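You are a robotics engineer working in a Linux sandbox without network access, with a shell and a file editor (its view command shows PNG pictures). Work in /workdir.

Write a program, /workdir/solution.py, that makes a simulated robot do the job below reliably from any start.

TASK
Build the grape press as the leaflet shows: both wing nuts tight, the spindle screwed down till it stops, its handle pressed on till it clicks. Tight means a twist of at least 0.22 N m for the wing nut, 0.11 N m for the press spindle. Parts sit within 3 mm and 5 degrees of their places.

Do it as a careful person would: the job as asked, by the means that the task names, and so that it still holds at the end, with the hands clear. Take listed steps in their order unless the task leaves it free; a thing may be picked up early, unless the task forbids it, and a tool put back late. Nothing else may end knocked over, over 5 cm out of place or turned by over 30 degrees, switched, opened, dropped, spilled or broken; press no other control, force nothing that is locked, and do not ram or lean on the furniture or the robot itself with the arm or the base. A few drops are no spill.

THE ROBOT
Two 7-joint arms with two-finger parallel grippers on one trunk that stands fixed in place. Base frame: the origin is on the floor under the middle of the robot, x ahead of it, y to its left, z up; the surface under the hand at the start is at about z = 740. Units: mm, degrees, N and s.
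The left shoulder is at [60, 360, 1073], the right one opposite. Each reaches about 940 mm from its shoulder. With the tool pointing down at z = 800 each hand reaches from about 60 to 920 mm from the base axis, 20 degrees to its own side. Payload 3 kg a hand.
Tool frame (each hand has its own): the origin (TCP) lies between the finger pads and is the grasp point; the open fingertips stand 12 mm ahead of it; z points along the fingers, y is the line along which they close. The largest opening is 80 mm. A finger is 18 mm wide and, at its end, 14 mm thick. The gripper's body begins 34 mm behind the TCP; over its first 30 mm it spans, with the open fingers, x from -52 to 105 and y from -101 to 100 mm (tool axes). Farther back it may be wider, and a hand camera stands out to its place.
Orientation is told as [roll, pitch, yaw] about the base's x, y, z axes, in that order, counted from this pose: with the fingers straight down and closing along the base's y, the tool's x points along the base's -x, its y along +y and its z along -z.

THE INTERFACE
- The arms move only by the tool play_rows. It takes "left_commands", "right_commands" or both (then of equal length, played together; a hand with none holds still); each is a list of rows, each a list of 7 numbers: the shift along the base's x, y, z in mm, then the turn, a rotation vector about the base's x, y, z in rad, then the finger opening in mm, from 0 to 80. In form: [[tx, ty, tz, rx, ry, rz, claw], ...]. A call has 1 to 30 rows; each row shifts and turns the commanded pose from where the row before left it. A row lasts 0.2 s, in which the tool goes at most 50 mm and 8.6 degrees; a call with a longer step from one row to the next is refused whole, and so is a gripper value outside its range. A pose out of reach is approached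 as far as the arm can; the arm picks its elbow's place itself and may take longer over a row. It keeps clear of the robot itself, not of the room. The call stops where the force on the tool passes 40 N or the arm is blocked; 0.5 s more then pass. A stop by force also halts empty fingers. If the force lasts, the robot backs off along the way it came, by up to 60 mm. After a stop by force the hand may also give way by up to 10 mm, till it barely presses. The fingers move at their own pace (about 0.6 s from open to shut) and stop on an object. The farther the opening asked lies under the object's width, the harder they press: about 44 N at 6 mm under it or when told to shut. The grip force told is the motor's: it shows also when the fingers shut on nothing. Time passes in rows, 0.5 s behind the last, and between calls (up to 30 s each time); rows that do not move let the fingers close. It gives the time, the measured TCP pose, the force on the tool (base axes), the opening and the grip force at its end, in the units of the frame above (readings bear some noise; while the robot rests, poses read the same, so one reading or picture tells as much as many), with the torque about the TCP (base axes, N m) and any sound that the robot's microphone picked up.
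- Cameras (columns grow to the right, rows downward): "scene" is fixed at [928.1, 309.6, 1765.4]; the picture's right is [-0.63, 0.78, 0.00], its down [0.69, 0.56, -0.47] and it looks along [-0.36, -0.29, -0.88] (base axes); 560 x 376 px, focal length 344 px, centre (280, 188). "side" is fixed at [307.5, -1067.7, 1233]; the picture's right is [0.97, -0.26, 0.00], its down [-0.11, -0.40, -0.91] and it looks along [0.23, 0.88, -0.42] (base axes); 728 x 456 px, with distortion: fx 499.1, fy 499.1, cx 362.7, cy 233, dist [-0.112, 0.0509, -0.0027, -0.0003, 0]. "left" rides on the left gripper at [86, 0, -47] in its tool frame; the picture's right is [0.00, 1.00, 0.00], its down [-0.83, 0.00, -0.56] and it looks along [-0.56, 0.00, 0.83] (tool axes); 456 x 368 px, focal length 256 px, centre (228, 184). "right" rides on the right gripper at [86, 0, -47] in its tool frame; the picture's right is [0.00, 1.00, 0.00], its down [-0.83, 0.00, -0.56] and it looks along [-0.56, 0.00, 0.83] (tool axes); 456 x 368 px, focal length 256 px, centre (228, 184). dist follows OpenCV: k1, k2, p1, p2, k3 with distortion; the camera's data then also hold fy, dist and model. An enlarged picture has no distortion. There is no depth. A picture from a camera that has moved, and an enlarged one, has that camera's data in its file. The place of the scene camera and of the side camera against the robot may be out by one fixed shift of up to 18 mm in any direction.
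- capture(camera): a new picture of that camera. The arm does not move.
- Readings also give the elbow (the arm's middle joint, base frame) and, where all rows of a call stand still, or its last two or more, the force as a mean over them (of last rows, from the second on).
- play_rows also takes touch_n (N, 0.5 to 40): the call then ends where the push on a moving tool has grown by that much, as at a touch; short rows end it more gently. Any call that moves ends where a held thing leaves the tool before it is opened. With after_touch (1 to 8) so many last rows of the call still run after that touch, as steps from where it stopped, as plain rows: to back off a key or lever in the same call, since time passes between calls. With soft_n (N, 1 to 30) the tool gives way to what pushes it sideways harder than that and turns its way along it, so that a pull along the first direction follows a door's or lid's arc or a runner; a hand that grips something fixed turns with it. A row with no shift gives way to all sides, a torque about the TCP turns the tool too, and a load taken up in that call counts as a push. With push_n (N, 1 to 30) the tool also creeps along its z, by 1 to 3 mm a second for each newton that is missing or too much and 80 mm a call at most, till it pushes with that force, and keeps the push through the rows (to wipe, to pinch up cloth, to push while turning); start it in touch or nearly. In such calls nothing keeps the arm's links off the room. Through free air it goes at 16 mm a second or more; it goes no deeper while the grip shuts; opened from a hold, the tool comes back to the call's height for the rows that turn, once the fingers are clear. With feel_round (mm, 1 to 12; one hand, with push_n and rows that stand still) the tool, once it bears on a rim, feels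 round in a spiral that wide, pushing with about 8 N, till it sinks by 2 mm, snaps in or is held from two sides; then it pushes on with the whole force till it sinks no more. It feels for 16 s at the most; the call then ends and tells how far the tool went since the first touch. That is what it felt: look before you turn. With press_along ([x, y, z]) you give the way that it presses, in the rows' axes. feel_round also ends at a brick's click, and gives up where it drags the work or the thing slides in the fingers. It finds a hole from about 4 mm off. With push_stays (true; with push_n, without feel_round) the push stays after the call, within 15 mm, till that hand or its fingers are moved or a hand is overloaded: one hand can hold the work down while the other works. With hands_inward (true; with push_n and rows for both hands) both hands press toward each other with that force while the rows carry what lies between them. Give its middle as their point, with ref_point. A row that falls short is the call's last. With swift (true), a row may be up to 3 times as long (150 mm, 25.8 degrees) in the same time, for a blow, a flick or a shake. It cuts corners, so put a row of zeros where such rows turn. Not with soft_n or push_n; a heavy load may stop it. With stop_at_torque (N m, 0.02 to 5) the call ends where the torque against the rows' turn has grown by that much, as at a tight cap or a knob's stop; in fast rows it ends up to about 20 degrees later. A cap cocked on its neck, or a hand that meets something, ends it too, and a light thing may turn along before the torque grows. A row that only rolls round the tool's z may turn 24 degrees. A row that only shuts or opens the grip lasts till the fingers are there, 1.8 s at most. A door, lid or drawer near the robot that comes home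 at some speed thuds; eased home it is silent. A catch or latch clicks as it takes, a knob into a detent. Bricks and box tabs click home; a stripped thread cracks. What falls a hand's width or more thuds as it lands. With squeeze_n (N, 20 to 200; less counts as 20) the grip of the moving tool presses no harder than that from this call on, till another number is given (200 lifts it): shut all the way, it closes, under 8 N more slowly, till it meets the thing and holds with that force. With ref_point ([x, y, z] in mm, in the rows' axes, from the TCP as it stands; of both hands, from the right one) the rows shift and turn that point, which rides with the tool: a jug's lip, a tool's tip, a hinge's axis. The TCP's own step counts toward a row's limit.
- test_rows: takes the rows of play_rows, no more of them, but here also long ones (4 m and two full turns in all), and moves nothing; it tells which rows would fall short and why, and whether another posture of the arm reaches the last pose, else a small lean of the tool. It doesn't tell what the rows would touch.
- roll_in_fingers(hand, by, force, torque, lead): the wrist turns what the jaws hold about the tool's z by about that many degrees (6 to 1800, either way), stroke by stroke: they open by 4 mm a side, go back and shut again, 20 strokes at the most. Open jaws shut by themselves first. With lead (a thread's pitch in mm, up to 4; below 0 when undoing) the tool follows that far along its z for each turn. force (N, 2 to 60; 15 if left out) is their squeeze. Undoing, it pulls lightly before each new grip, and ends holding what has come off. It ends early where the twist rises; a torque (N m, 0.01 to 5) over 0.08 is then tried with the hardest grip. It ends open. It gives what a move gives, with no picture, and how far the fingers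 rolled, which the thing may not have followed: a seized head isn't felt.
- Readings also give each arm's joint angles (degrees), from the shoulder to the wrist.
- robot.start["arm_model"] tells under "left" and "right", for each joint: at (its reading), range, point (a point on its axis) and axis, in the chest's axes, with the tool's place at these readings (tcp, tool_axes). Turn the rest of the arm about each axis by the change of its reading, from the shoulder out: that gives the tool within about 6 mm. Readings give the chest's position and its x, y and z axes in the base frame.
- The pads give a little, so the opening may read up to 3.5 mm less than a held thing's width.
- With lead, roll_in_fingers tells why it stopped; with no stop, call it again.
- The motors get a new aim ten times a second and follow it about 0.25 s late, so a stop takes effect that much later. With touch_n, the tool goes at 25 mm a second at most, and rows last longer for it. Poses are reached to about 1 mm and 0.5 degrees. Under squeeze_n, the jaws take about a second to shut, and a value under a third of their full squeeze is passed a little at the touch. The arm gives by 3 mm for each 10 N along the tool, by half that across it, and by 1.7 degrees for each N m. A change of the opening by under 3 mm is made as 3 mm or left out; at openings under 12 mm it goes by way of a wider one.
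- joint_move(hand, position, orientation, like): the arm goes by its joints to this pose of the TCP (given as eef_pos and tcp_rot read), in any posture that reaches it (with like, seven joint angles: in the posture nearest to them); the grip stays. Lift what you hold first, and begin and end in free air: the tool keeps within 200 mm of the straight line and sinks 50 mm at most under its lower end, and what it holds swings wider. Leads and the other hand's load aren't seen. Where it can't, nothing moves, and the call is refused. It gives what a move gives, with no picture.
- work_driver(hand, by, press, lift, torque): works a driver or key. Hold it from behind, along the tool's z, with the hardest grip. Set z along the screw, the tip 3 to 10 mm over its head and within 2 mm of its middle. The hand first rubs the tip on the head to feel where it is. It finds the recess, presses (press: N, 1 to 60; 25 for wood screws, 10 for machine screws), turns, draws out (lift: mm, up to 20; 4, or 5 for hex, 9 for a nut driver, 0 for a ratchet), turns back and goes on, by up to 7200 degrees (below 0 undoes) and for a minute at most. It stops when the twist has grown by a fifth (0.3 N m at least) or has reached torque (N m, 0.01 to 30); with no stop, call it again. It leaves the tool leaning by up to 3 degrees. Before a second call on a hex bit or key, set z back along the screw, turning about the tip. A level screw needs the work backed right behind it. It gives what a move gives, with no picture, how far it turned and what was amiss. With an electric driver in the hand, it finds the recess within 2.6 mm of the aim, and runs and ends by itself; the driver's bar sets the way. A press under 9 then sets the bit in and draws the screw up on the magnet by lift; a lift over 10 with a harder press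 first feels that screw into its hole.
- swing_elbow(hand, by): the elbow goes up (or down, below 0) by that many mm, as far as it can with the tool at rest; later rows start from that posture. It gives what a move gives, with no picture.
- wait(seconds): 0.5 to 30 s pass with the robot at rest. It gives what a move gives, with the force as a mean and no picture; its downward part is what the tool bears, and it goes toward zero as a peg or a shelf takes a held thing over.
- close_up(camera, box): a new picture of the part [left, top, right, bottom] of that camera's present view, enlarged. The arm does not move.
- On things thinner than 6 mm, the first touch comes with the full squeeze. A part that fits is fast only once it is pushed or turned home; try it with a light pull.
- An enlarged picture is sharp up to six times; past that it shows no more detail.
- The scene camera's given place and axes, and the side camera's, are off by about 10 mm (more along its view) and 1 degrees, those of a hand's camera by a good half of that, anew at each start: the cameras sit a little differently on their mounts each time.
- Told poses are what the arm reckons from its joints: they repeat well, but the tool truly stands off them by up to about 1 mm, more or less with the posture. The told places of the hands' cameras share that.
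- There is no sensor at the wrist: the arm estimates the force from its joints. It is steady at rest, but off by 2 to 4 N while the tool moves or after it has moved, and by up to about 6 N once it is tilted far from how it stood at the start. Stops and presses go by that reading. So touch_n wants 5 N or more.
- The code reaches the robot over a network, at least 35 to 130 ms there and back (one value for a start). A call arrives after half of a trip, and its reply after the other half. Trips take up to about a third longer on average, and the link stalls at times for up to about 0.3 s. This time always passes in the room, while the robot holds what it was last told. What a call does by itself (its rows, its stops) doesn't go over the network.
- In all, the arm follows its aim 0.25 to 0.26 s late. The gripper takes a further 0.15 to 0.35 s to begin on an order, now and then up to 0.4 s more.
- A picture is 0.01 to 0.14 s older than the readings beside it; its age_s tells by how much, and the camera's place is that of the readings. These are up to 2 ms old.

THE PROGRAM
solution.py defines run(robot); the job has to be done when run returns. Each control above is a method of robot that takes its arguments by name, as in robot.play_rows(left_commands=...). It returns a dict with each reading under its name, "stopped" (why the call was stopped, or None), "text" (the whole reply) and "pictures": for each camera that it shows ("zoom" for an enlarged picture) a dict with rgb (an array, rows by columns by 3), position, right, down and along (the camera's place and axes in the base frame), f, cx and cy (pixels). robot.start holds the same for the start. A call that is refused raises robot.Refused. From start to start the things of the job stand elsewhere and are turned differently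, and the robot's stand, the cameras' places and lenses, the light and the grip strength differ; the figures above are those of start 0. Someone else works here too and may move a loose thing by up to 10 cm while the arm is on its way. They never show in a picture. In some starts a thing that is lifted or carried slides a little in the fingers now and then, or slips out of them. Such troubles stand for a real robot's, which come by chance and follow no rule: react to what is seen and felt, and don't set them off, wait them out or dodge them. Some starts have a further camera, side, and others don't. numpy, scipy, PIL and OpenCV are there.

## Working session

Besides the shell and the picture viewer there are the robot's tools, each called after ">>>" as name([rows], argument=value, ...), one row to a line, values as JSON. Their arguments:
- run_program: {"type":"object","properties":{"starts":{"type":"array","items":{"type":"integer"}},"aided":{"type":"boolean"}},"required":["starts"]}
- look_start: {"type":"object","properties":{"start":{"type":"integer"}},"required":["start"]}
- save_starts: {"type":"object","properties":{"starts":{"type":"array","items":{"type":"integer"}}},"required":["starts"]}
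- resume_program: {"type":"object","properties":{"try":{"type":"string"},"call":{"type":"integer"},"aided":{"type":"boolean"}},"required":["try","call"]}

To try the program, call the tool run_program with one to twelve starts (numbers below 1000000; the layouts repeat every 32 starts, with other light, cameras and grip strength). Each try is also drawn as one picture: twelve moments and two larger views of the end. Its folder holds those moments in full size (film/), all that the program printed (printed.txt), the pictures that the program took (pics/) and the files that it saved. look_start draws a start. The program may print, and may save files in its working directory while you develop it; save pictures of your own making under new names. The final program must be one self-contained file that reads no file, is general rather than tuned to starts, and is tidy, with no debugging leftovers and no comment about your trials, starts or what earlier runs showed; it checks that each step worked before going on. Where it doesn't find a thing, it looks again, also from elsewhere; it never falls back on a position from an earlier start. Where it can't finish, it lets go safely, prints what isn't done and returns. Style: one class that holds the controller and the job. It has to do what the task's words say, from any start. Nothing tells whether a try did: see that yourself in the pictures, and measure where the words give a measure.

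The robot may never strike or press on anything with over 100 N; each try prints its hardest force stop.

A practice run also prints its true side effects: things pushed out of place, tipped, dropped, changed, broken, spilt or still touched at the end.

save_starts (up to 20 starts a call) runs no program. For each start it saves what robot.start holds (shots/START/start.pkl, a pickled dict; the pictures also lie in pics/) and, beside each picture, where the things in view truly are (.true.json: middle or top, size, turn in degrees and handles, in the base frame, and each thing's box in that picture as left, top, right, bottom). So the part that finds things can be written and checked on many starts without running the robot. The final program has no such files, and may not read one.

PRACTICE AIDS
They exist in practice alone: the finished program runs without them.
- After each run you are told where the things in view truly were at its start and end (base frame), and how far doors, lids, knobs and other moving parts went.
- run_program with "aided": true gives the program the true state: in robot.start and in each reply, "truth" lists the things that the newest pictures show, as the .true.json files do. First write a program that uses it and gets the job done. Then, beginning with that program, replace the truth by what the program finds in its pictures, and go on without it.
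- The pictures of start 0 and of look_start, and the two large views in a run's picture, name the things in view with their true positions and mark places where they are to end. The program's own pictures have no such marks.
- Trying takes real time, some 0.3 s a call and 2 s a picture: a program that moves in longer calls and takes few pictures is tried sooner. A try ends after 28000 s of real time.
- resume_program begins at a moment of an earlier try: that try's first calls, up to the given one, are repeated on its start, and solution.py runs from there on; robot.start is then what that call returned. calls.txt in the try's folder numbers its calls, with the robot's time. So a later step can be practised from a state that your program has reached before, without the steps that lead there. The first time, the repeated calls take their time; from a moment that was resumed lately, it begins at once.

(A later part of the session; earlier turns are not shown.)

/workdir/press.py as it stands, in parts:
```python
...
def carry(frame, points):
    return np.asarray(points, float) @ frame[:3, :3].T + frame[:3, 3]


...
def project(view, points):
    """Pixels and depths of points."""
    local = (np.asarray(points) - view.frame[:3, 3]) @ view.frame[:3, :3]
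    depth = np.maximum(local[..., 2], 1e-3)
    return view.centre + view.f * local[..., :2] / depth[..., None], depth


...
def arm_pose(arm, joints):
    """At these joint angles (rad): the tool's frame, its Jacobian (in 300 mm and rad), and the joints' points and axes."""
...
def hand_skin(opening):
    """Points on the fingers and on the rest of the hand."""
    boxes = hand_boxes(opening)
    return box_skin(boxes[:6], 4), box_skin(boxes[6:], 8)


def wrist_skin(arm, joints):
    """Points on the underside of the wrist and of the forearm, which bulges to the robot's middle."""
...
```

```bash
cd /workdir && awk '$1>=700 && $1<=765' runs/025_start11/trace.txt | cut -c1-230; cat tmp/k.py
```

```text
700 957.3 play_rows {'left_commands': 1} | [486.8, -47.7, 944.0] [-0.1, -0.1, -25.1] F[3.0, 0.8, 0.7] T[0.06, 0.25, 0.05] gap 15.8 J[110, 47, -76, 114, 53, 64, -14] | None
701 958.5 play_rows {'left_commands': 2, 'touch_n': 14} | [487.7, -48.3, 929.4] [-0.1, -0.4, -25.1] F[1.5, 2.1, 7.8] T[-0.11, 0.13, 0.16] gap 15.8 J[109, 48, -74, 114, 54, 62, -15] | None
702 961.1 play_rows {'left_commands': 10, 'stop_at_torque': 0.5} | [487.4, -48.6, 929.1] [-0.1, -0.7, -75.1] F[3.7, -0.2, 9.7] T[-0.09, 0.47, 0.21] gap 15.8 J[106, 40, -68, 115, 46, 57, -61] | None
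703 961.8 play_rows {'left_commands': 1} | [487.3, -48.6, 929.1] [-0.1, -0.7, -75.1] F[5.7, -1.0, 2.8] T[-0.15, 0.43, 0.2] gap 15.8 J[106, 40, -68, 115, 46, 57, -61] | None
704 963.4 play_rows {'left_commands': 1} | [487.4, -48.6, 929.0] [-0.1, -0.6, -75.1] F[3.4, 1.2, 0.0] T[-0.11, 0.42, 0.18] gap 26.9 J[106, 40, -68, 115, 46, 57, -61] | None
705 965.2 play_rows {'left_commands': 6} | [486.0, -47.5, 959.7] [-0.1, -0.6, -75.1] F[0.8, 0.5, -1.6] T[-0.01, -0.03, -0.04] gap 26.9 J[108, 38, -72, 115, 43, 60, -59] | None
708 968.1 play_rows {'left_commands': 9} | [486.4, -46.8, 950.6] [-0.3, -0.3, -50.3] F[3.3, 1.3, 1.0] T[-0.11, 0.18, 0.08] gap 46.8 J[109, 42, -74, 114, 47, 61, -37] | None
711 969.0 play_rows {'left_commands': 1} | [486.3, -46.8, 950.5] [-0.3, -0.3, -51.2] F[3.8, 2.7, 0.9] T[-0.16, 0.37, 0.09] gap 46.8 J[109, 43, -74, 114, 48, 62, -38] | None
712 970.3 play_rows {'left_commands': 3, 'touch_n': 8} | [486.4, -47.1, 929.8] [-0.3, -0.3, -51.1] F[2.7, -0.5, -0.6] T[0.05, 0.26, 0.26] gap 46.8 J[108, 44, -71, 115, 50, 60, -39] | None
713 972.0 play_rows {'left_commands': 1} | [486.5, -46.9, 929.7] [-0.3, -0.3, -51.1] F[2.6, -0.4, -0.6] T[0.01, 0.24, 0.24] gap 16.7 J[108, 44, -71, 115, 50, 60, -39] | None
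714 974.0 play_rows {'left_commands': 7, 'stop_at_torque': 0.43000000000000005} | [488.3, -47.0, 929.3] [-0.1, 0.1, -147.0] F[6.8, 1.9, 3.2] T[-0.01, 0.29, 0.11] gap 16.7 J[98, 31, -58, 116, 34, 52, -126] | None
715 975.5 play_rows {'left_commands': 1} | [488.2, -47.1, 929.3] [-0.1, 0.1, -147.3] F[4.0, 1.6, -1.0] T[-0.2, 0.34, 0.07] gap 46.8 J[98, 31, -58, 116, 34, 52, -126] | None
716 977.7 play_rows {'left_commands': 8} | [486.0, -47.3, 929.7] [-0.2, -0.4, 33.3] F[3.7, 2.2, -1.3] T[-0.18, 0.26, 0.01] gap 46.8 J[112, 56, -80, 114, 61, 68, 40] | None
717 979.5 play_rows {'left_commands': 1} | [487.0, -48.0, 929.5] [-0.3, -0.4, 33.0] F[6.1, -0.3, -1.1] T[-0.13, 0.28, 0.0] gap 16.7 J[112, 56, -80, 113, 61, 68, 40] | None
718 982.5 play_rows {'left_commands': 12, 'stop_at_torque': 0.43000000000000005} | [487.5, -47.8, 929.1] [0.1, -0.2, -142.1] F[6.1, -2.4, 1.3] T[0.19, 0.29, 0.11] gap 16.7 J[98, 31, -58, 116, 34, 51, -121] | None
719 984.1 play_rows {'left_commands': 1} | [487.4, -47.8, 929.0] [0.1, -0.2, -142.2] F[2.5, -0.2, -0.5] T[0.16, 0.3, 0.13] gap 46.6 J[98, 31, -58, 116, 34, 52, -121] | None
720 986.2 play_rows {'left_commands': 8} | [486.4, -47.5, 927.9] [-0.2, -0.4, 38.5] F[2.5, 1.0, -2.0] T[0.0, 0.24, 0.07] gap 46.6 J[112, 56, -80, 114, 61, 69, 45] | None
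721 987.9 play_rows {'left_commands': 1} | [486.8, -48.1, 927.9] [-0.3, -0.4, 38.3] F[3.7, -1.3, -1.8] T[-0.02, 0.15, 0.15] gap 16.8 J[112, 56, -80, 113, 61, 68, 45] | None
722 991.0 play_rows {'left_commands': 13, 'stop_at_torque': 0.43000000000000005} | [488.0, -47.7, 927.0] [-0.1, -0.3, -142.2] F[7.5, -0.9, 0.3] T[-0.1, 0.23, 0.07] gap 16.8 J[98, 31, -58, 116, 34, 52, -121] | None
723 992.6 play_rows {'left_commands': 1} | [488.0, -47.8, 927.0] [-0.1, -0.3, -142.2] F[3.2, 1.5, 0.3] T[-0.08, 0.24, 0.05] gap 46.9 J[97, 31, -58, 116, 34, 52, -121] | None
724 994.8 play_rows {'left_commands': 8} | [486.3, -47.1, 927.7] [0.0, -0.4, 38.5] F[1.4, -0.5, -1.9] T[0.05, 0.2, 0.0] gap 46.9 J[111, 56, -80, 113, 61, 69, 45] | None
725 996.4 play_rows {'left_commands': 1} | [486.8, -47.9, 927.8] [-0.1, -0.4, 38.1] F[4.0, -3.3, -1.2] T[0.07, 0.13, 0.1] gap 16.7 J[111, 56, -79, 113, 61, 68, 45] | None
726 999.4 play_rows {'left_commands': 12, 'stop_at_torque': 0.43000000000000005} | [487.8, -47.7, 927.1] [0.0, -0.3, -141.8] F[4.0, -0.1, 0.7] T[-0.06, 0.03, 0.05] gap 16.7 J[98, 32, -58, 116, 35, 52, -121] | None
727 1000.9 play_rows {'left_commands': 1} | [487.8, -47.7, 927.1] [0.0, -0.3, -141.9] F[0.8, 2.0, -0.3] T[-0.12, 0.02, 0.07] gap 46.8 J[98, 32, -58, 116, 35, 52, -121] | None
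728 1003.1 play_rows {'left_commands': 8} | [486.1, -47.4, 926.2] [-0.1, -0.5, 38.6] F[1.7, 2.3, -1.0] T[-0.13, 0.07, 0.17] gap 46.8 J[112, 57, -80, 114, 62, 69, 45] | None
729 1004.8 play_rows {'left_commands': 1} | [486.6, -48.1, 926.3] [-0.2, -0.4, 38.4] F[4.3, 0.5, -1.7] T[-0.24, 0.14, 0.12] gap 16.8 J[112, 57, -79, 113, 62, 68, 45] | None
730 1007.9 play_rows {'left_commands': 13, 'stop_at_torque': 0.43000000000000005} | [487.7, -47.4, 925.4] [-0.1, 0.0, -142.1] F[6.7, 0.8, -0.7] T[0.03, 0.13, 0.1] gap 16.8 J[98, 32, -58, 116, 35, 52, -121] | None
731 1009.5 play_rows {'left_commands': 1} | [487.7, -47.4, 925.4] [-0.1, 0.0, -142.3] F[2.8, 0.7, -0.9] T[0.01, 0.17, 0.11] gap 46.9 J[98, 32, -58, 116, 35, 52, -122] | None
732 1011.6 play_rows {'left_commands': 8} | [486.8, -46.9, 925.4] [-0.3, -0.5, 38.3] F[3.9, 1.0, -0.8] T[0.01, 0.16, -0.06] gap 46.9 J[112, 57, -79, 114, 62, 68, 45] | None
733 1013.3 play_rows {'left_commands': 1} | [487.2, -47.7, 925.4] [-0.4, -0.5, 38.2] F[6.4, -1.5, -0.3] T[-0.01, 0.21, -0.01] gap 16.8 J[111, 57, -79, 114, 62, 68, 45] | None
734 1016.2 play_rows {'left_commands': 12, 'stop_at_torque': 0.43000000000000005} | [487.3, -47.9, 925.0] [-0.1, -0.3, -141.4] F[5.3, 0.4, -0.5] T[-0.21, 0.19, 0.09] gap 16.8 J[98, 32, -58, 116, 35, 52, -121] | None
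735 1017.4 play_rows {'left_commands': 1} | [486.4, -47.3, 924.8] [-0.1, -0.3, -141.4] F[3.3, 2.1, -0.9] T[-0.22, 0.29, 0.13] gap 46.9 J[98, 32, -58, 116, 35, 52, -121] | None
736 1019.5 play_rows {'left_commands': 8} | [486.5, -47.3, 924.5] [-0.2, -0.4, 38.7] F[4.2, 2.0, -0.3] T[-0.08, 0.28, -0.01] gap 46.9 J[112, 57, -80, 114, 62, 69, 45] | None
737 1021.4 play_rows {'left_commands': 1} | [487.1, -48.0, 924.4] [-0.4, -0.4, 38.6] F[5.7, -0.8, -0.8] T[-0.1, 0.31, 0.09] gap 16.8 J[111, 57, -79, 114, 62, 68, 45] | None
738 1024.4 play_rows {'left_commands': 12, 'stop_at_torque': 0.43000000000000005} | [487.4, -47.6, 923.7] [-0.1, -0.3, -141.3] F[5.4, -1.8, 0.1] T[-0.21, 0.26, 0.05] gap 16.8 J[98, 32, -58, 116, 36, 52, -121] | None
739 1025.5 play_rows {'left_commands': 1} | [486.6, -47.2, 923.8] [0.0, -0.3, -141.3] F[3.3, 0.9, -0.9] T[-0.05, 0.34, -0.05] gap 46.9 J[98, 32, -58, 116, 36, 52, -121] | None
740 1027.7 play_rows {'left_commands': 8} | [486.2, -47.2, 923.5] [0.0, -0.3, 38.7] F[3.3, 2.0, -1.4] T[-0.06, 0.18, -0.04] gap 46.9 J[111, 57, -80, 113, 62, 69, 45] | None
741 1029.5 play_rows {'left_commands': 1} | [486.6, -48.2, 923.8] [-0.2, -0.3, 38.6] F[4.2, -1.2, -2.4] T[-0.21, 0.16, 0.06] gap 16.8 J[111, 57, -80, 113, 62, 69, 45] | None
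742 1032.5 play_rows {'left_commands': 12, 'stop_at_torque': 0.43000000000000005} | [488.0, -47.3, 922.6] [0.0, -0.3, -141.5] F[5.6, 1.0, -0.9] T[-0.08, 0.19, -0.06] gap 16.8 J[98, 32, -58, 116, 36, 52, -122] | None
743 1033.6 play_rows {'left_commands': 1} | [486.7, -47.3, 921.9] [0.0, -0.3, -141.5] F[2.5, 1.3, -1.8] T[-0.04, 0.2, 0.0] gap 46.9 J[98, 32, -58, 116, 36, 52, -122] | None
744 1035.8 play_rows {'left_commands': 8} | [486.5, -47.1, 922.8] [-0.3, -0.5, 39.2] F[3.3, 0.8, -1.6] T[0.01, 0.27, -0.05] gap 46.9 J[112, 58, -80, 114, 62, 69, 45] | None
745 1037.7 play_rows {'left_commands': 1} | [486.8, -48.2, 922.5] [-0.4, -0.4, 38.6] F[3.3, -0.7, -1.4] T[-0.1, 0.11, 0.03] gap 16.8 J[111, 57, -79, 114, 62, 68, 45] | None
746 1040.6 play_rows {'left_commands': 12, 'stop_at_torque': 0.43000000000000005} | [487.7, -47.4, 921.6] [0.1, -0.2, -141.1] F[6.2, -1.1, 0.6] T[-0.05, 0.35, 0.12] gap 16.8 J[98, 33, -59, 116, 37, 52, -122] | None
747 1042.2 play_rows {'left_commands': 1} | [487.7, -47.4, 921.6] [0.0, -0.2, -141.1] F[4.0, 2.0, -0.4] T[-0.1, 0.32, 0.14] gap 46.9 J[98, 33, -59, 116, 37, 52, -122] | None
748 1044.3 play_rows {'left_commands': 8} | [486.9, -47.0, 921.5] [0.1, -0.2, 39.2] F[3.8, 3.4, 1.8] T[-0.19, 0.25, 0.16] gap 46.9 J[111, 58, -80, 113, 63, 70, 45] | None
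749 1046.2 play_rows {'left_commands': 1} | [487.2, -47.9, 922.0] [-0.1, -0.1, 38.7] F[4.3, -0.4, 2.8] T[0.08, 0.21, 0.01] gap 16.8 J[111, 58, -80, 113, 63, 69, 45] | None
750 1049.5 play_rows {'left_commands': 12, 'stop_at_torque': 0.43000000000000005} | [487.4, -47.8, 921.8] [0.0, -0.2, -140.6] F[3.1, 0.1, 4.5] T[0.2, 0.26, 0.1] gap 16.8 J[99, 33, -59, 116, 37, 52, -121] | None
751 1051.1 play_rows {'left_commands': 1} | [487.4, -47.8, 921.8] [0.0, -0.2, -140.6] F[1.3, 1.2, 0.1] T[0.06, 0.28, -0.05] gap 46.9 J[99, 33, -59, 116, 37, 52, -121] | None
752 1053.8 play_rows {'left_commands': 8} | [486.5, -47.0, 921.8] [0.0, -0.3, 39.4] F[2.5, 0.2, 5.2] T[0.27, 0.18, 0.23] gap 46.6 J[111, 58, -80, 113, 63, 69, 46] | None
753 1055.1 play_rows {'left_commands': 1} | [486.8, -48.0, 921.8] [-0.1, -0.3, 39.2] F[4.5, -3.8, 3.2] T[0.25, 0.19, 0.08] gap 16.8 J[111, 58, -80, 113, 63, 69, 45] | None
754 1058.3 play_rows {'left_commands': 13, 'stop_at_torque': 0.43000000000000005} | [487.4, -47.7, 921.7] [0.0, -0.2, -140.5] F[3.4, 1.7, 5.9] T[-0.15, 0.22, 0.14] gap 16.8 J[99, 33, -59, 116, 37, 52, -121] | None
755 1059.8 play_rows {'left_commands': 1} | [487.4, -47.7, 921.7] [0.0, -0.1, -140.5] F[2.2, 2.2, -1.1] T[-0.24, 0.14, -0.02] gap 46.9 J[99, 33, -59, 116, 37, 52, -121] | None
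756 1061.7 play_rows {'left_commands': 8} | [498.6, -46.7, 923.0] [0.0, -1.6, -23.5] F[3.0, 1.2, 0.7] T[-0.03, 0.38, 0.03] gap 46.9 J[108, 49, -73, 113, 56, 61, -15] | stopped in row 7 (left hand): the force on the tool passed its
757 1062.8 play_rows {'left_commands': 1} | [498.9, -47.6, 922.6] [-0.7, -1.7, -23.3] F[0.7, -3.9, 0.2] T[-0.13, 0.38, 0.0] gap 25.7 J[107, 49, -73, 114, 56, 61, -15] | None
758 1066.8 play_rows {'left_commands': 9, 'stop_at_torque': 0.43000000000000005} | [484.2, -56.8, 921.8] [0.4, -0.1, -143.7] F[-29.3, -17.2, 0.9] T[0.54, 0.72, 0.35] gap 26.5 J[99, 33, -58, 115, 37, 52, -124] | None
759 1068.6 play_rows {'left_commands': 1} | [484.0, -56.8, 921.9] [-0.1, 0.2, -143.6] F[3.5, 1.0, -1.3] T[0.09, 0.24, 0.0] gap 47.3 J[98, 33, -58, 115, 36, 52, -123] | None
760 1070.7 play_rows {'left_commands': 8} | [499.6, -44.8, 922.7] [-1.3, -0.6, 36.8] F[3.1, 2.3, -2.2] T[-0.16, 0.38, 0.06] gap 47.3 J[110, 58, -79, 113, 63, 68, 42] | None
761 1071.9 play_rows {'left_commands': 1} | [501.3, -38.7, 922.7] [-0.9, -0.9, 36.6] F[-0.2, 15.1, -0.2] T[0.27, 0.28, -0.21] gap 4.4 J[110, 58, -79, 113, 63, 68, 41] | None
762 1073.7 play_rows {'left_commands': 1} | [500.7, -38.0, 922.7] [-0.6, -0.9, 36.5] F[1.5, -0.7, -2.0] T[0.24, 0.12, -0.02] gap 13.9 J[110, 58, -79, 113, 62, 68, 41] | None
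763 1075.8 play_rows {'left_commands': 4, 'touch_n': 25} | [499.5, -45.0, 961.1] [-1.3, -0.6, 36.6] F[2.3, 0.4, -1.5] T[0.08, 0.16, -0.09] gap 13.9 J[111, 55, -82, 112, 59, 70, 43] | None
764 1079.3 play_rows {'left_commands': 10} | [453.5, -44.8, 1043.8] [-0.8, 15.2, 0.0] F[3.3, 0.1, -1.1] T[0.09, 0.3, 0.02] gap 80.1 J[110, 40, -83, 105, 46, 89, 14] | None
765 1080.4 play_rows {'left_commands': 3} | [454.3, -39.1, 1043.0] [0.1, 14.9, -0.3] F[2.3, -0.1, -1.8] T[0.19, 0.18, 0.0] gap 80.1 J[110, 40, -84, 105, 46, 89, 14] | None
"""k.py run call_name ... : overlays of kept views"""
from loadS import *
import glob
ims=[]; run=sys.argv[1]
for a in sys.argv[2:]:
    if '_start' in a: run=a; continue
    for f in sorted(glob.glob(f'/workdir/runs/{run}/kept/{a}_*.pkl' if a.isdigit() else f'/workdir/runs/{run}/kept/{a}.pkl')):
        views,more,things=pickle.load(open(f,'rb'))
        for v in views:
            sc=456/v.size[0]*float(os.environ.get('S',1))
            if more:
                t,seen=more[:2]
                im=overlay(v,[(SHAPES[t.kind],seen.frame)],[],sc) if not os.environ.get('RAW') else overlay(v,[],[],sc)
            else: im=overlay(v,placed(things),[],sc)
            cv2.putText(im,f.split('/')[-1][:-4],(3,15),0,.5,(255,255,255),1); ims.append(im)
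c=int(os.environ.get('C',3))
while len(ims)%c and len(ims)>c: ims.append(ims[0]*0)
cv2.imwrite('/workdir/tmp/m.png',np.vstack([np.hstack(ims[i:i+c]) for i in range(0,len(ims),c)]))
```

```bash
cd /workdir/tmp && python k.py 025_start11 164 169 175 195 219 224 && awk '$1>=160 && $1<=176' ../runs/025_start11/trace.txt | cut -c1-200; awk '$1>=283 && $1<=291' ../runs/025_start11/trace.txt | cut -c1-260
```

```text
160 163.9 play_rows {'right_commands': 1} | [403.0, 184.8, 809.6] [0.1, 7.4, 119.2] F[-0.5, -0.5, 0.8] T[-0.06, -0.1, -0.03] gap 13.9 J[59, 39, 0, 102, -9, 43, -53] | None
161 165.7 play_rows {'right_commands': 3, 'touch_n': 16} | [402.9, 184.4, 839.4] [0.1, 7.4, 119.2] F[-1.9, -0.8, -0.1] T[-0.07, -0.19, -0.03] gap 13.4 J[59, 36, 0, 102, -9, 46, -54] | None
162 168.0 play_rows {'right_commands': 9} | [402.4, 184.8, 924.4] [0.1, 7.4, 119.2] F[-0.1, 0.1, -0.1] T[-0.12, -0.09, -0.3] gap 13.4 J[58, 28, 2, 102, -9, 55, -55] | None
165 171.9 play_rows {'right_commands': 16} | [533.9, 68.6, 924.8] [0.2, 2.9, 113.0] F[-2.0, 0.8, 1.2] T[-0.09, -0.34, 0.01] gap 13.4 J[46, 26, -4, 105, -2, 50, -69] | None
166 174.2 play_rows {'right_commands': 5, 'touch_n': 8} | [534.0, 68.4, 881.0] [0.2, 2.9, 112.9] F[-0.3, -0.4, 1.1] T[-0.08, -0.02, 0.09] gap 13.4 J[47, 30, -5, 106, 0, 46, -70] | None
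167 175.2 play_rows {'right_commands': 2} | [534.0, 68.4, 881.2] [0.2, 2.9, 113.0] F[-0.5, -0.4, 1.3] T[-0.08, -0.04, 0.06] gap 13.4 J[47, 30, -5, 106, 0, 46, -70] | None
171 176.1 play_rows {'right_commands': 1} | [533.4, 67.7, 881.3] [0.4, 2.5, 113.0] F[0.1, 0.0, 0.5] T[-0.1, 0.02, -0.04] gap 13.4 J[46, 30, -4, 106, 0, 46, -70] | None
172 177.3 play_rows {'right_commands': 4, 'touch_n': 14} | [534.1, 67.7, 880.8] [0.4, 2.5, 113.0] F[0.8, 0.2, 2.0] T[-0.09, -0.16, -0.1] gap 13.4 J[46, 30, -4, 106, 0, 45, -70] | stopped in row 2 (rig
173 194.3 play_rows {'right_commands': 3, 'push_n': 14, 'feel_round': 3, 'press_along': [0, 0, -1]} | [535.0, 66.3, 878.1] [0.3, 2.2, 112.8] F[0.3, -1.4, 9.9] T[-0.09, -0.07, -0.01] gap 13.4 J[45, 30,
176 199.3 play_rows {'right_commands': 11, 'touch_n': 25} | [533.1, 65.5, 981.9] [0.3, 2.2, 112.3] F[-1.2, -0.3, 0.7] T[-0.17, -0.11, -0.07] gap 13.4 J[44, 21, -2, 104, -2, 57, -69] | None
284 362.6 play_rows {'left_commands': 1} | [582.3, 272.5, 866.2] [0.1, 0.1, -25.3] F[3.4, 2.0, -1.6] T[-0.16, 0.28, -0.02] gap 29.9 J[-4, 16, 13, 132, -7, 33, -11] | None
285 365.4 play_rows {'left_commands': 6, 'touch_n': 8} | [582.4, 271.6, 809.0] [0.1, 0.1, -25.3] F[2.0, 2.5, -0.8] T[-0.29, 0.16, 0.21] gap 29.9 J[-4, 25, 12, 131, -12, 26, -7] | None
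286 366.6 play_rows {'left_commands': 1} | [581.8, 272.3, 808.8] [0.1, 0.1, -25.3] F[2.4, 2.4, -1.9] T[-0.25, 0.18, 0.03] gap 13.9 J[-4, 24, 12, 131, -12, 26, -7] | None
287 368.4 play_rows {'left_commands': 3, 'touch_n': 16} | [581.9, 271.9, 839.7] [0.1, 0.1, -25.3] F[2.7, 2.3, -2.5] T[-0.25, 0.2, -0.12] gap 5.1 J[-5, 20, 14, 131, -10, 29, -9] | None
288 370.7 play_rows {'left_commands': 9} | [582.5, 272.4, 923.2] [0.1, 0.1, -25.3] F[1.5, -0.2, -2.4] T[0.13, 0.1, 0.1] gap 4.9 J[-6, 10, 16, 131, -4, 40, -13] | None
289 375.5 play_rows {'left_commands': 11, 'touch_n': 25} | [581.8, 272.0, 1028.5] [0.1, 0.1, -25.3] F[2.8, 0.1, -1.8] T[0.03, 0.22, -0.18] gap 4.9 J[-6, 0, 16, 126, 0, 55, -16] | None
290 376.7 play_rows {'left_commands': 3} | [593.8, 254.3, 1028.5] [0.1, 0.1, -25.2] F[3.7, 2.2, -1.5] T[-0.16, 0.45, 0.0] gap 4.9 J[-6, 2, 17, 123, -1, 55, -13] | None
291 385.3 play_rows {'left_commands': 28, 'touch_n': 7} | [594.5, 254.5, 836.3] [0.1, 0.1, -25.3] F[3.7, 1.8, 0.9] T[-0.09, 0.31, 0.08] gap 5.3 J[-2, 22, 13, 128, -10, 30, -7] | stopped in row 21 (left hand): the force on the tool changed by as much as was ask
```

View /workdir/tmp/m.png

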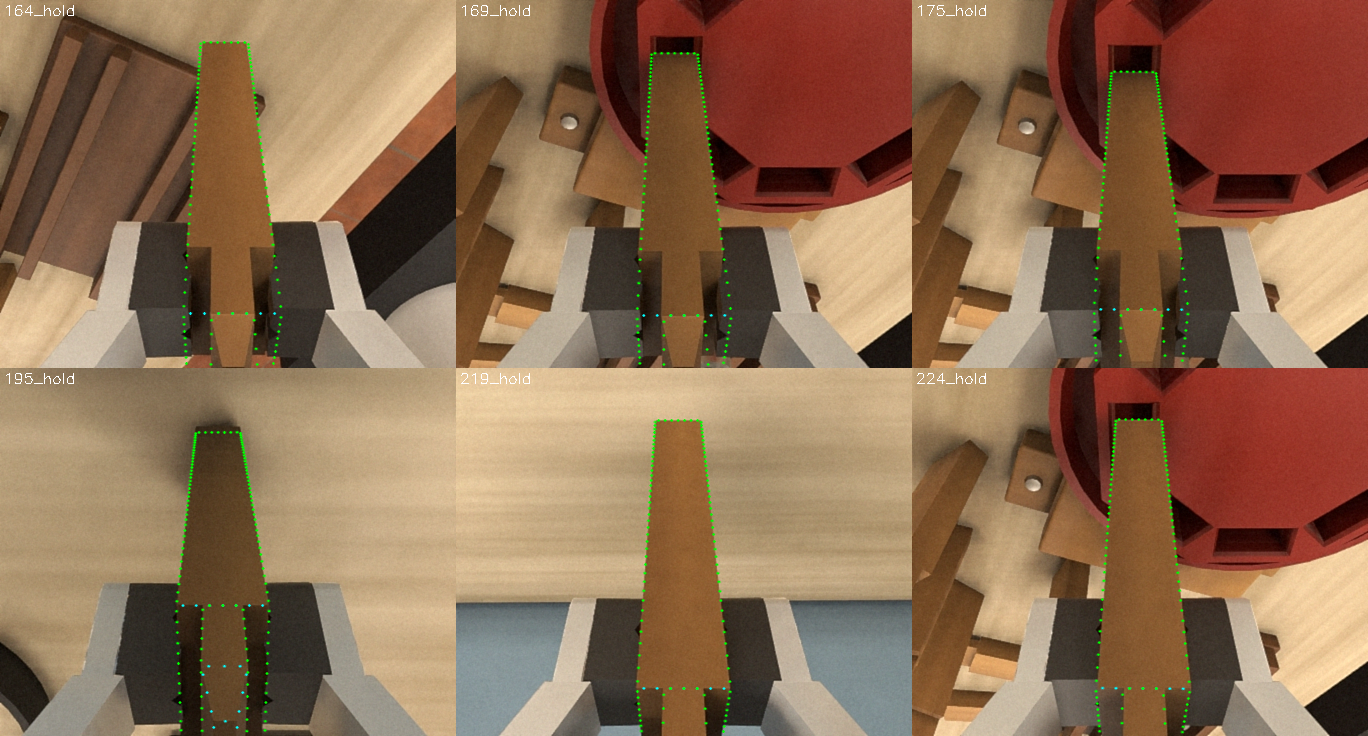

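```bash
cd /workdir && cat runs/025_*/text.txt | grep -v "^==" | sed -E 's/-?[0-9]+(\.[0-9]+)?/N/g; s/left|right/H/g' | sort | uniq -c | sort -rn | cut -c1-260 | head -40; cd tmp; cat loadS.py; ls ../runs/025_start9/kept | grep round | head -3; cat > t1.py <<'E'
from loadS import *
views,more,things=pickle.load(open('/workdir/runs/025_start9/kept/519_round.pkl','rb'))
ims=[]
for v in views:
    c=project(v,np.array([555,-150,770.]))[0].astype(int); 
    im=v.rgb[...,::-1]; x0=np.clip(c[0]-220,0,v.size[0]-440); y0=np.clip(c[1]-170,0,v.size[1]-340)
    ims.append(im[y0:y0+340,x0:x0+440])
ims.append(ims[0]*0)
cv2.imwrite('m.png',np.vstack([np.hstack(ims[:3]),np.hstack(ims[3:6])]))
E
python t1.py
```

```text
   1364 H joints allow a turn about the tool's z of: [N, N]
    464 stops so far: N, the hardest at N N
     25 H hand out of reach, approached as far as the arm can: row N (row N: the arm would meet the other arm; short by N mm and N degrees)
     23 stopped in row N (H hand): the force on the tool changed by as much as was asked; the commanded pose now lies on the row's line, as far along as the tool got
      5 the H tool went since the first touch: [N, N, N]
      3 stopped in row N (H hand): the held thing H the tool; the commanded pose is now the measured one
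      3 stopped in row N (H hand): it sank and bears again, or is held from two sides; the commanded pose is now the measured one
      3 heard: thud
      2 stopped in row N (H hand): the force on the tool passed its limit at N N (the readings are from after the stop); the commanded pose is now the measured one
import sys; sys.path.insert(0,'/workdir')
from dev import *
from press import *
import time,json
def truth(n):
    T={}
    for c in('scene','left','right','side'):
        f=f'/workdir/shots/{n}/pics/000_{c}.true.json'
        if os.path.exists(f):
            for t in json.load(open(f))['things']: T[tuple(t['centre'])]=t
    names={'oak stave':'stave','wooden ram':'ram','iron hoop':'hoop','spacer sleeve':'sleeve','oak crossbeam':'beam','wing nut':'nut','press spindle':'spindle','cross handle':'handle'}
    return [Item(kind=names[t['name']],centre=np.array(t['centre']),yaw=t['yaw'],tilt=t['tilt']) for t in T.values()]
def prep(n):
    f=f'/workdir/data/prep{n}.pkl'
    if os.path.exists(f): return pickle.load(open(f,'rb'))
    S=pickle.load(open(f'/workdir/data/survey{n}.pkl','rb')); out=[]; base={}
    for h in HANDS:
        C=[v for c in S['calib'] for v in c if v.hand==h]; W=[s for s in S['stops'] if s[0].hand==h]
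        tint=bench_tint([dict(rgb=v[0].rgb) for v in W])
        W=[mosaic(s[0],s[1:]) for s in W]
        for v in C+W: v.bench[1:]=tint; v.screens=[(FINGERS[s],v.tool@shift(0,s*v.gap/2,0)) for s in(-1,1)]
        r=calibrate(C+W,shift(*S['B'][:2],740)); base[h]=r.frame
        print(n,h,show(r.frame),'%.2f'%r.score)
        out+=W+C[::2]
    pickle.dump((out,base),open(f,'wb'))
    return out,base
1025_round.pkl
1056_round.pkl
1087_round.pkl
```

View /workdir/tmp/m.png

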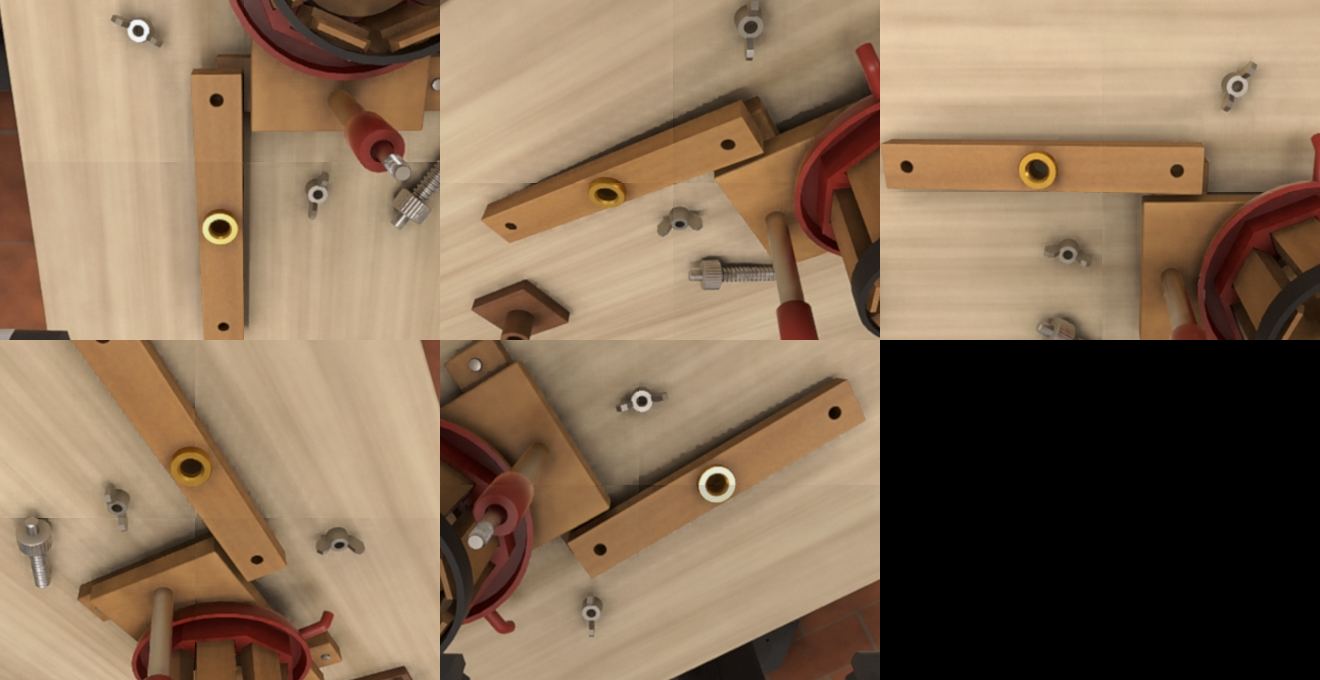

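```bash
cd /workdir/tmp && cat > t2.py <<'E'
from loadS import *
S=pickle.load(open('/workdir/runs/025_start19/state/202.pkl','rb'))
arms=S['arms']; print(arms['left'].shoulder, np.degrees(arms['left'].limits).round())
for J in ([28, 64, 70, 78, -51, 90, -145],[18, 54, 73, 100, -65, 107, -16],[29, 67, 66, 80, -53, 85, -146]):
    f,_,pts,_=arm_pose(arms['right'],np.radians(J))
    hp=carry(f,np.vstack(hand_skin(30))); wp=wrist_skin(arms['right'],np.radians(J))
    c=arms['left'].shoulder
    for p in(hp,wp):
        d=np.linalg.norm(p[:,:2]-c[:2],axis=1); k=d.argmin(); print(d.min().round(),p[k].round(), np.linalg.norm(p-c,axis=1).min().round())
    print('wrist',carry(f,(0,0,-207)).round(), np.round(pts[5]), np.linalg.norm((carry(f,(0,0,-207))-c)[:2]))
for J in ([-72,-34,11,142,7,72,-65],):
    print(np.round(arm_pose(arms['left'],np.radians(J))[2]))
E
python t2.py; grep "left_commands" ../runs/025_start19/trace.txt | awk '$1<203' | tail -2 | cut -c1-200; grep -h "put \|FELT" ../runs/025_start11/log.txt | head -0
```

```text
[  59.9  360.  1073. ] [[-164.  164.]
 [ -99.   99.]
 [-164.  164.]
 [   6.  174.]
 [-164.  164.]
 [ -33.  179.]
 [-209.  119.]]
117.0 [166. 312. 998.] 119.0
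163.0 [ 186.  257. 1157.] 179.0
wrist [ 290.  323. 1128.] [ 302.  238. 1146.] 232.86743698624696
101.0 [ 133.  290. 1113.] 109.0
185.0 [ 159.  203. 1144.] 197.0
wrist [ 236.  249. 1103.] [ 252.  180. 1155.] 208.028009328264
114.0 [162. 309. 946.] 131.0
160.0 [ 182.  257. 1097.] 162.0
wrist [ 285.  323. 1068.] [ 298.  238. 1087.] 227.68413747284575
[[  60.  360. 1073.]
 [  60.  360. 1073.]
 [   5.  192. 1335.]
 [  41.  251. 1380.]
 [ 215.  600. 1337.]
 [ 215.  600. 1337.]
 [ 253.  679. 1229.]]
73 70.7 play_rows {'left_commands': 10} | [298.8, 495.6, 1068.2] [-0.1, 14.1, -40.1] F[1.5, 0.8, -1.5] T[-0.04, 0.14, 0.08] gap 80.0 J[-36, -49, 13, 160, -3, 74, -67] | None
79 75.3 play_rows {'left_commands': 8} | [249.2, 680.4, 1129.2] [-0.2, -0.1, 0.0] F[0.9, 2.0, -1.0] T[-0.25, 0.2, -0.16] gap 80.0 J[-55, -34, -4, 142, -2, 71, -58] | None
```

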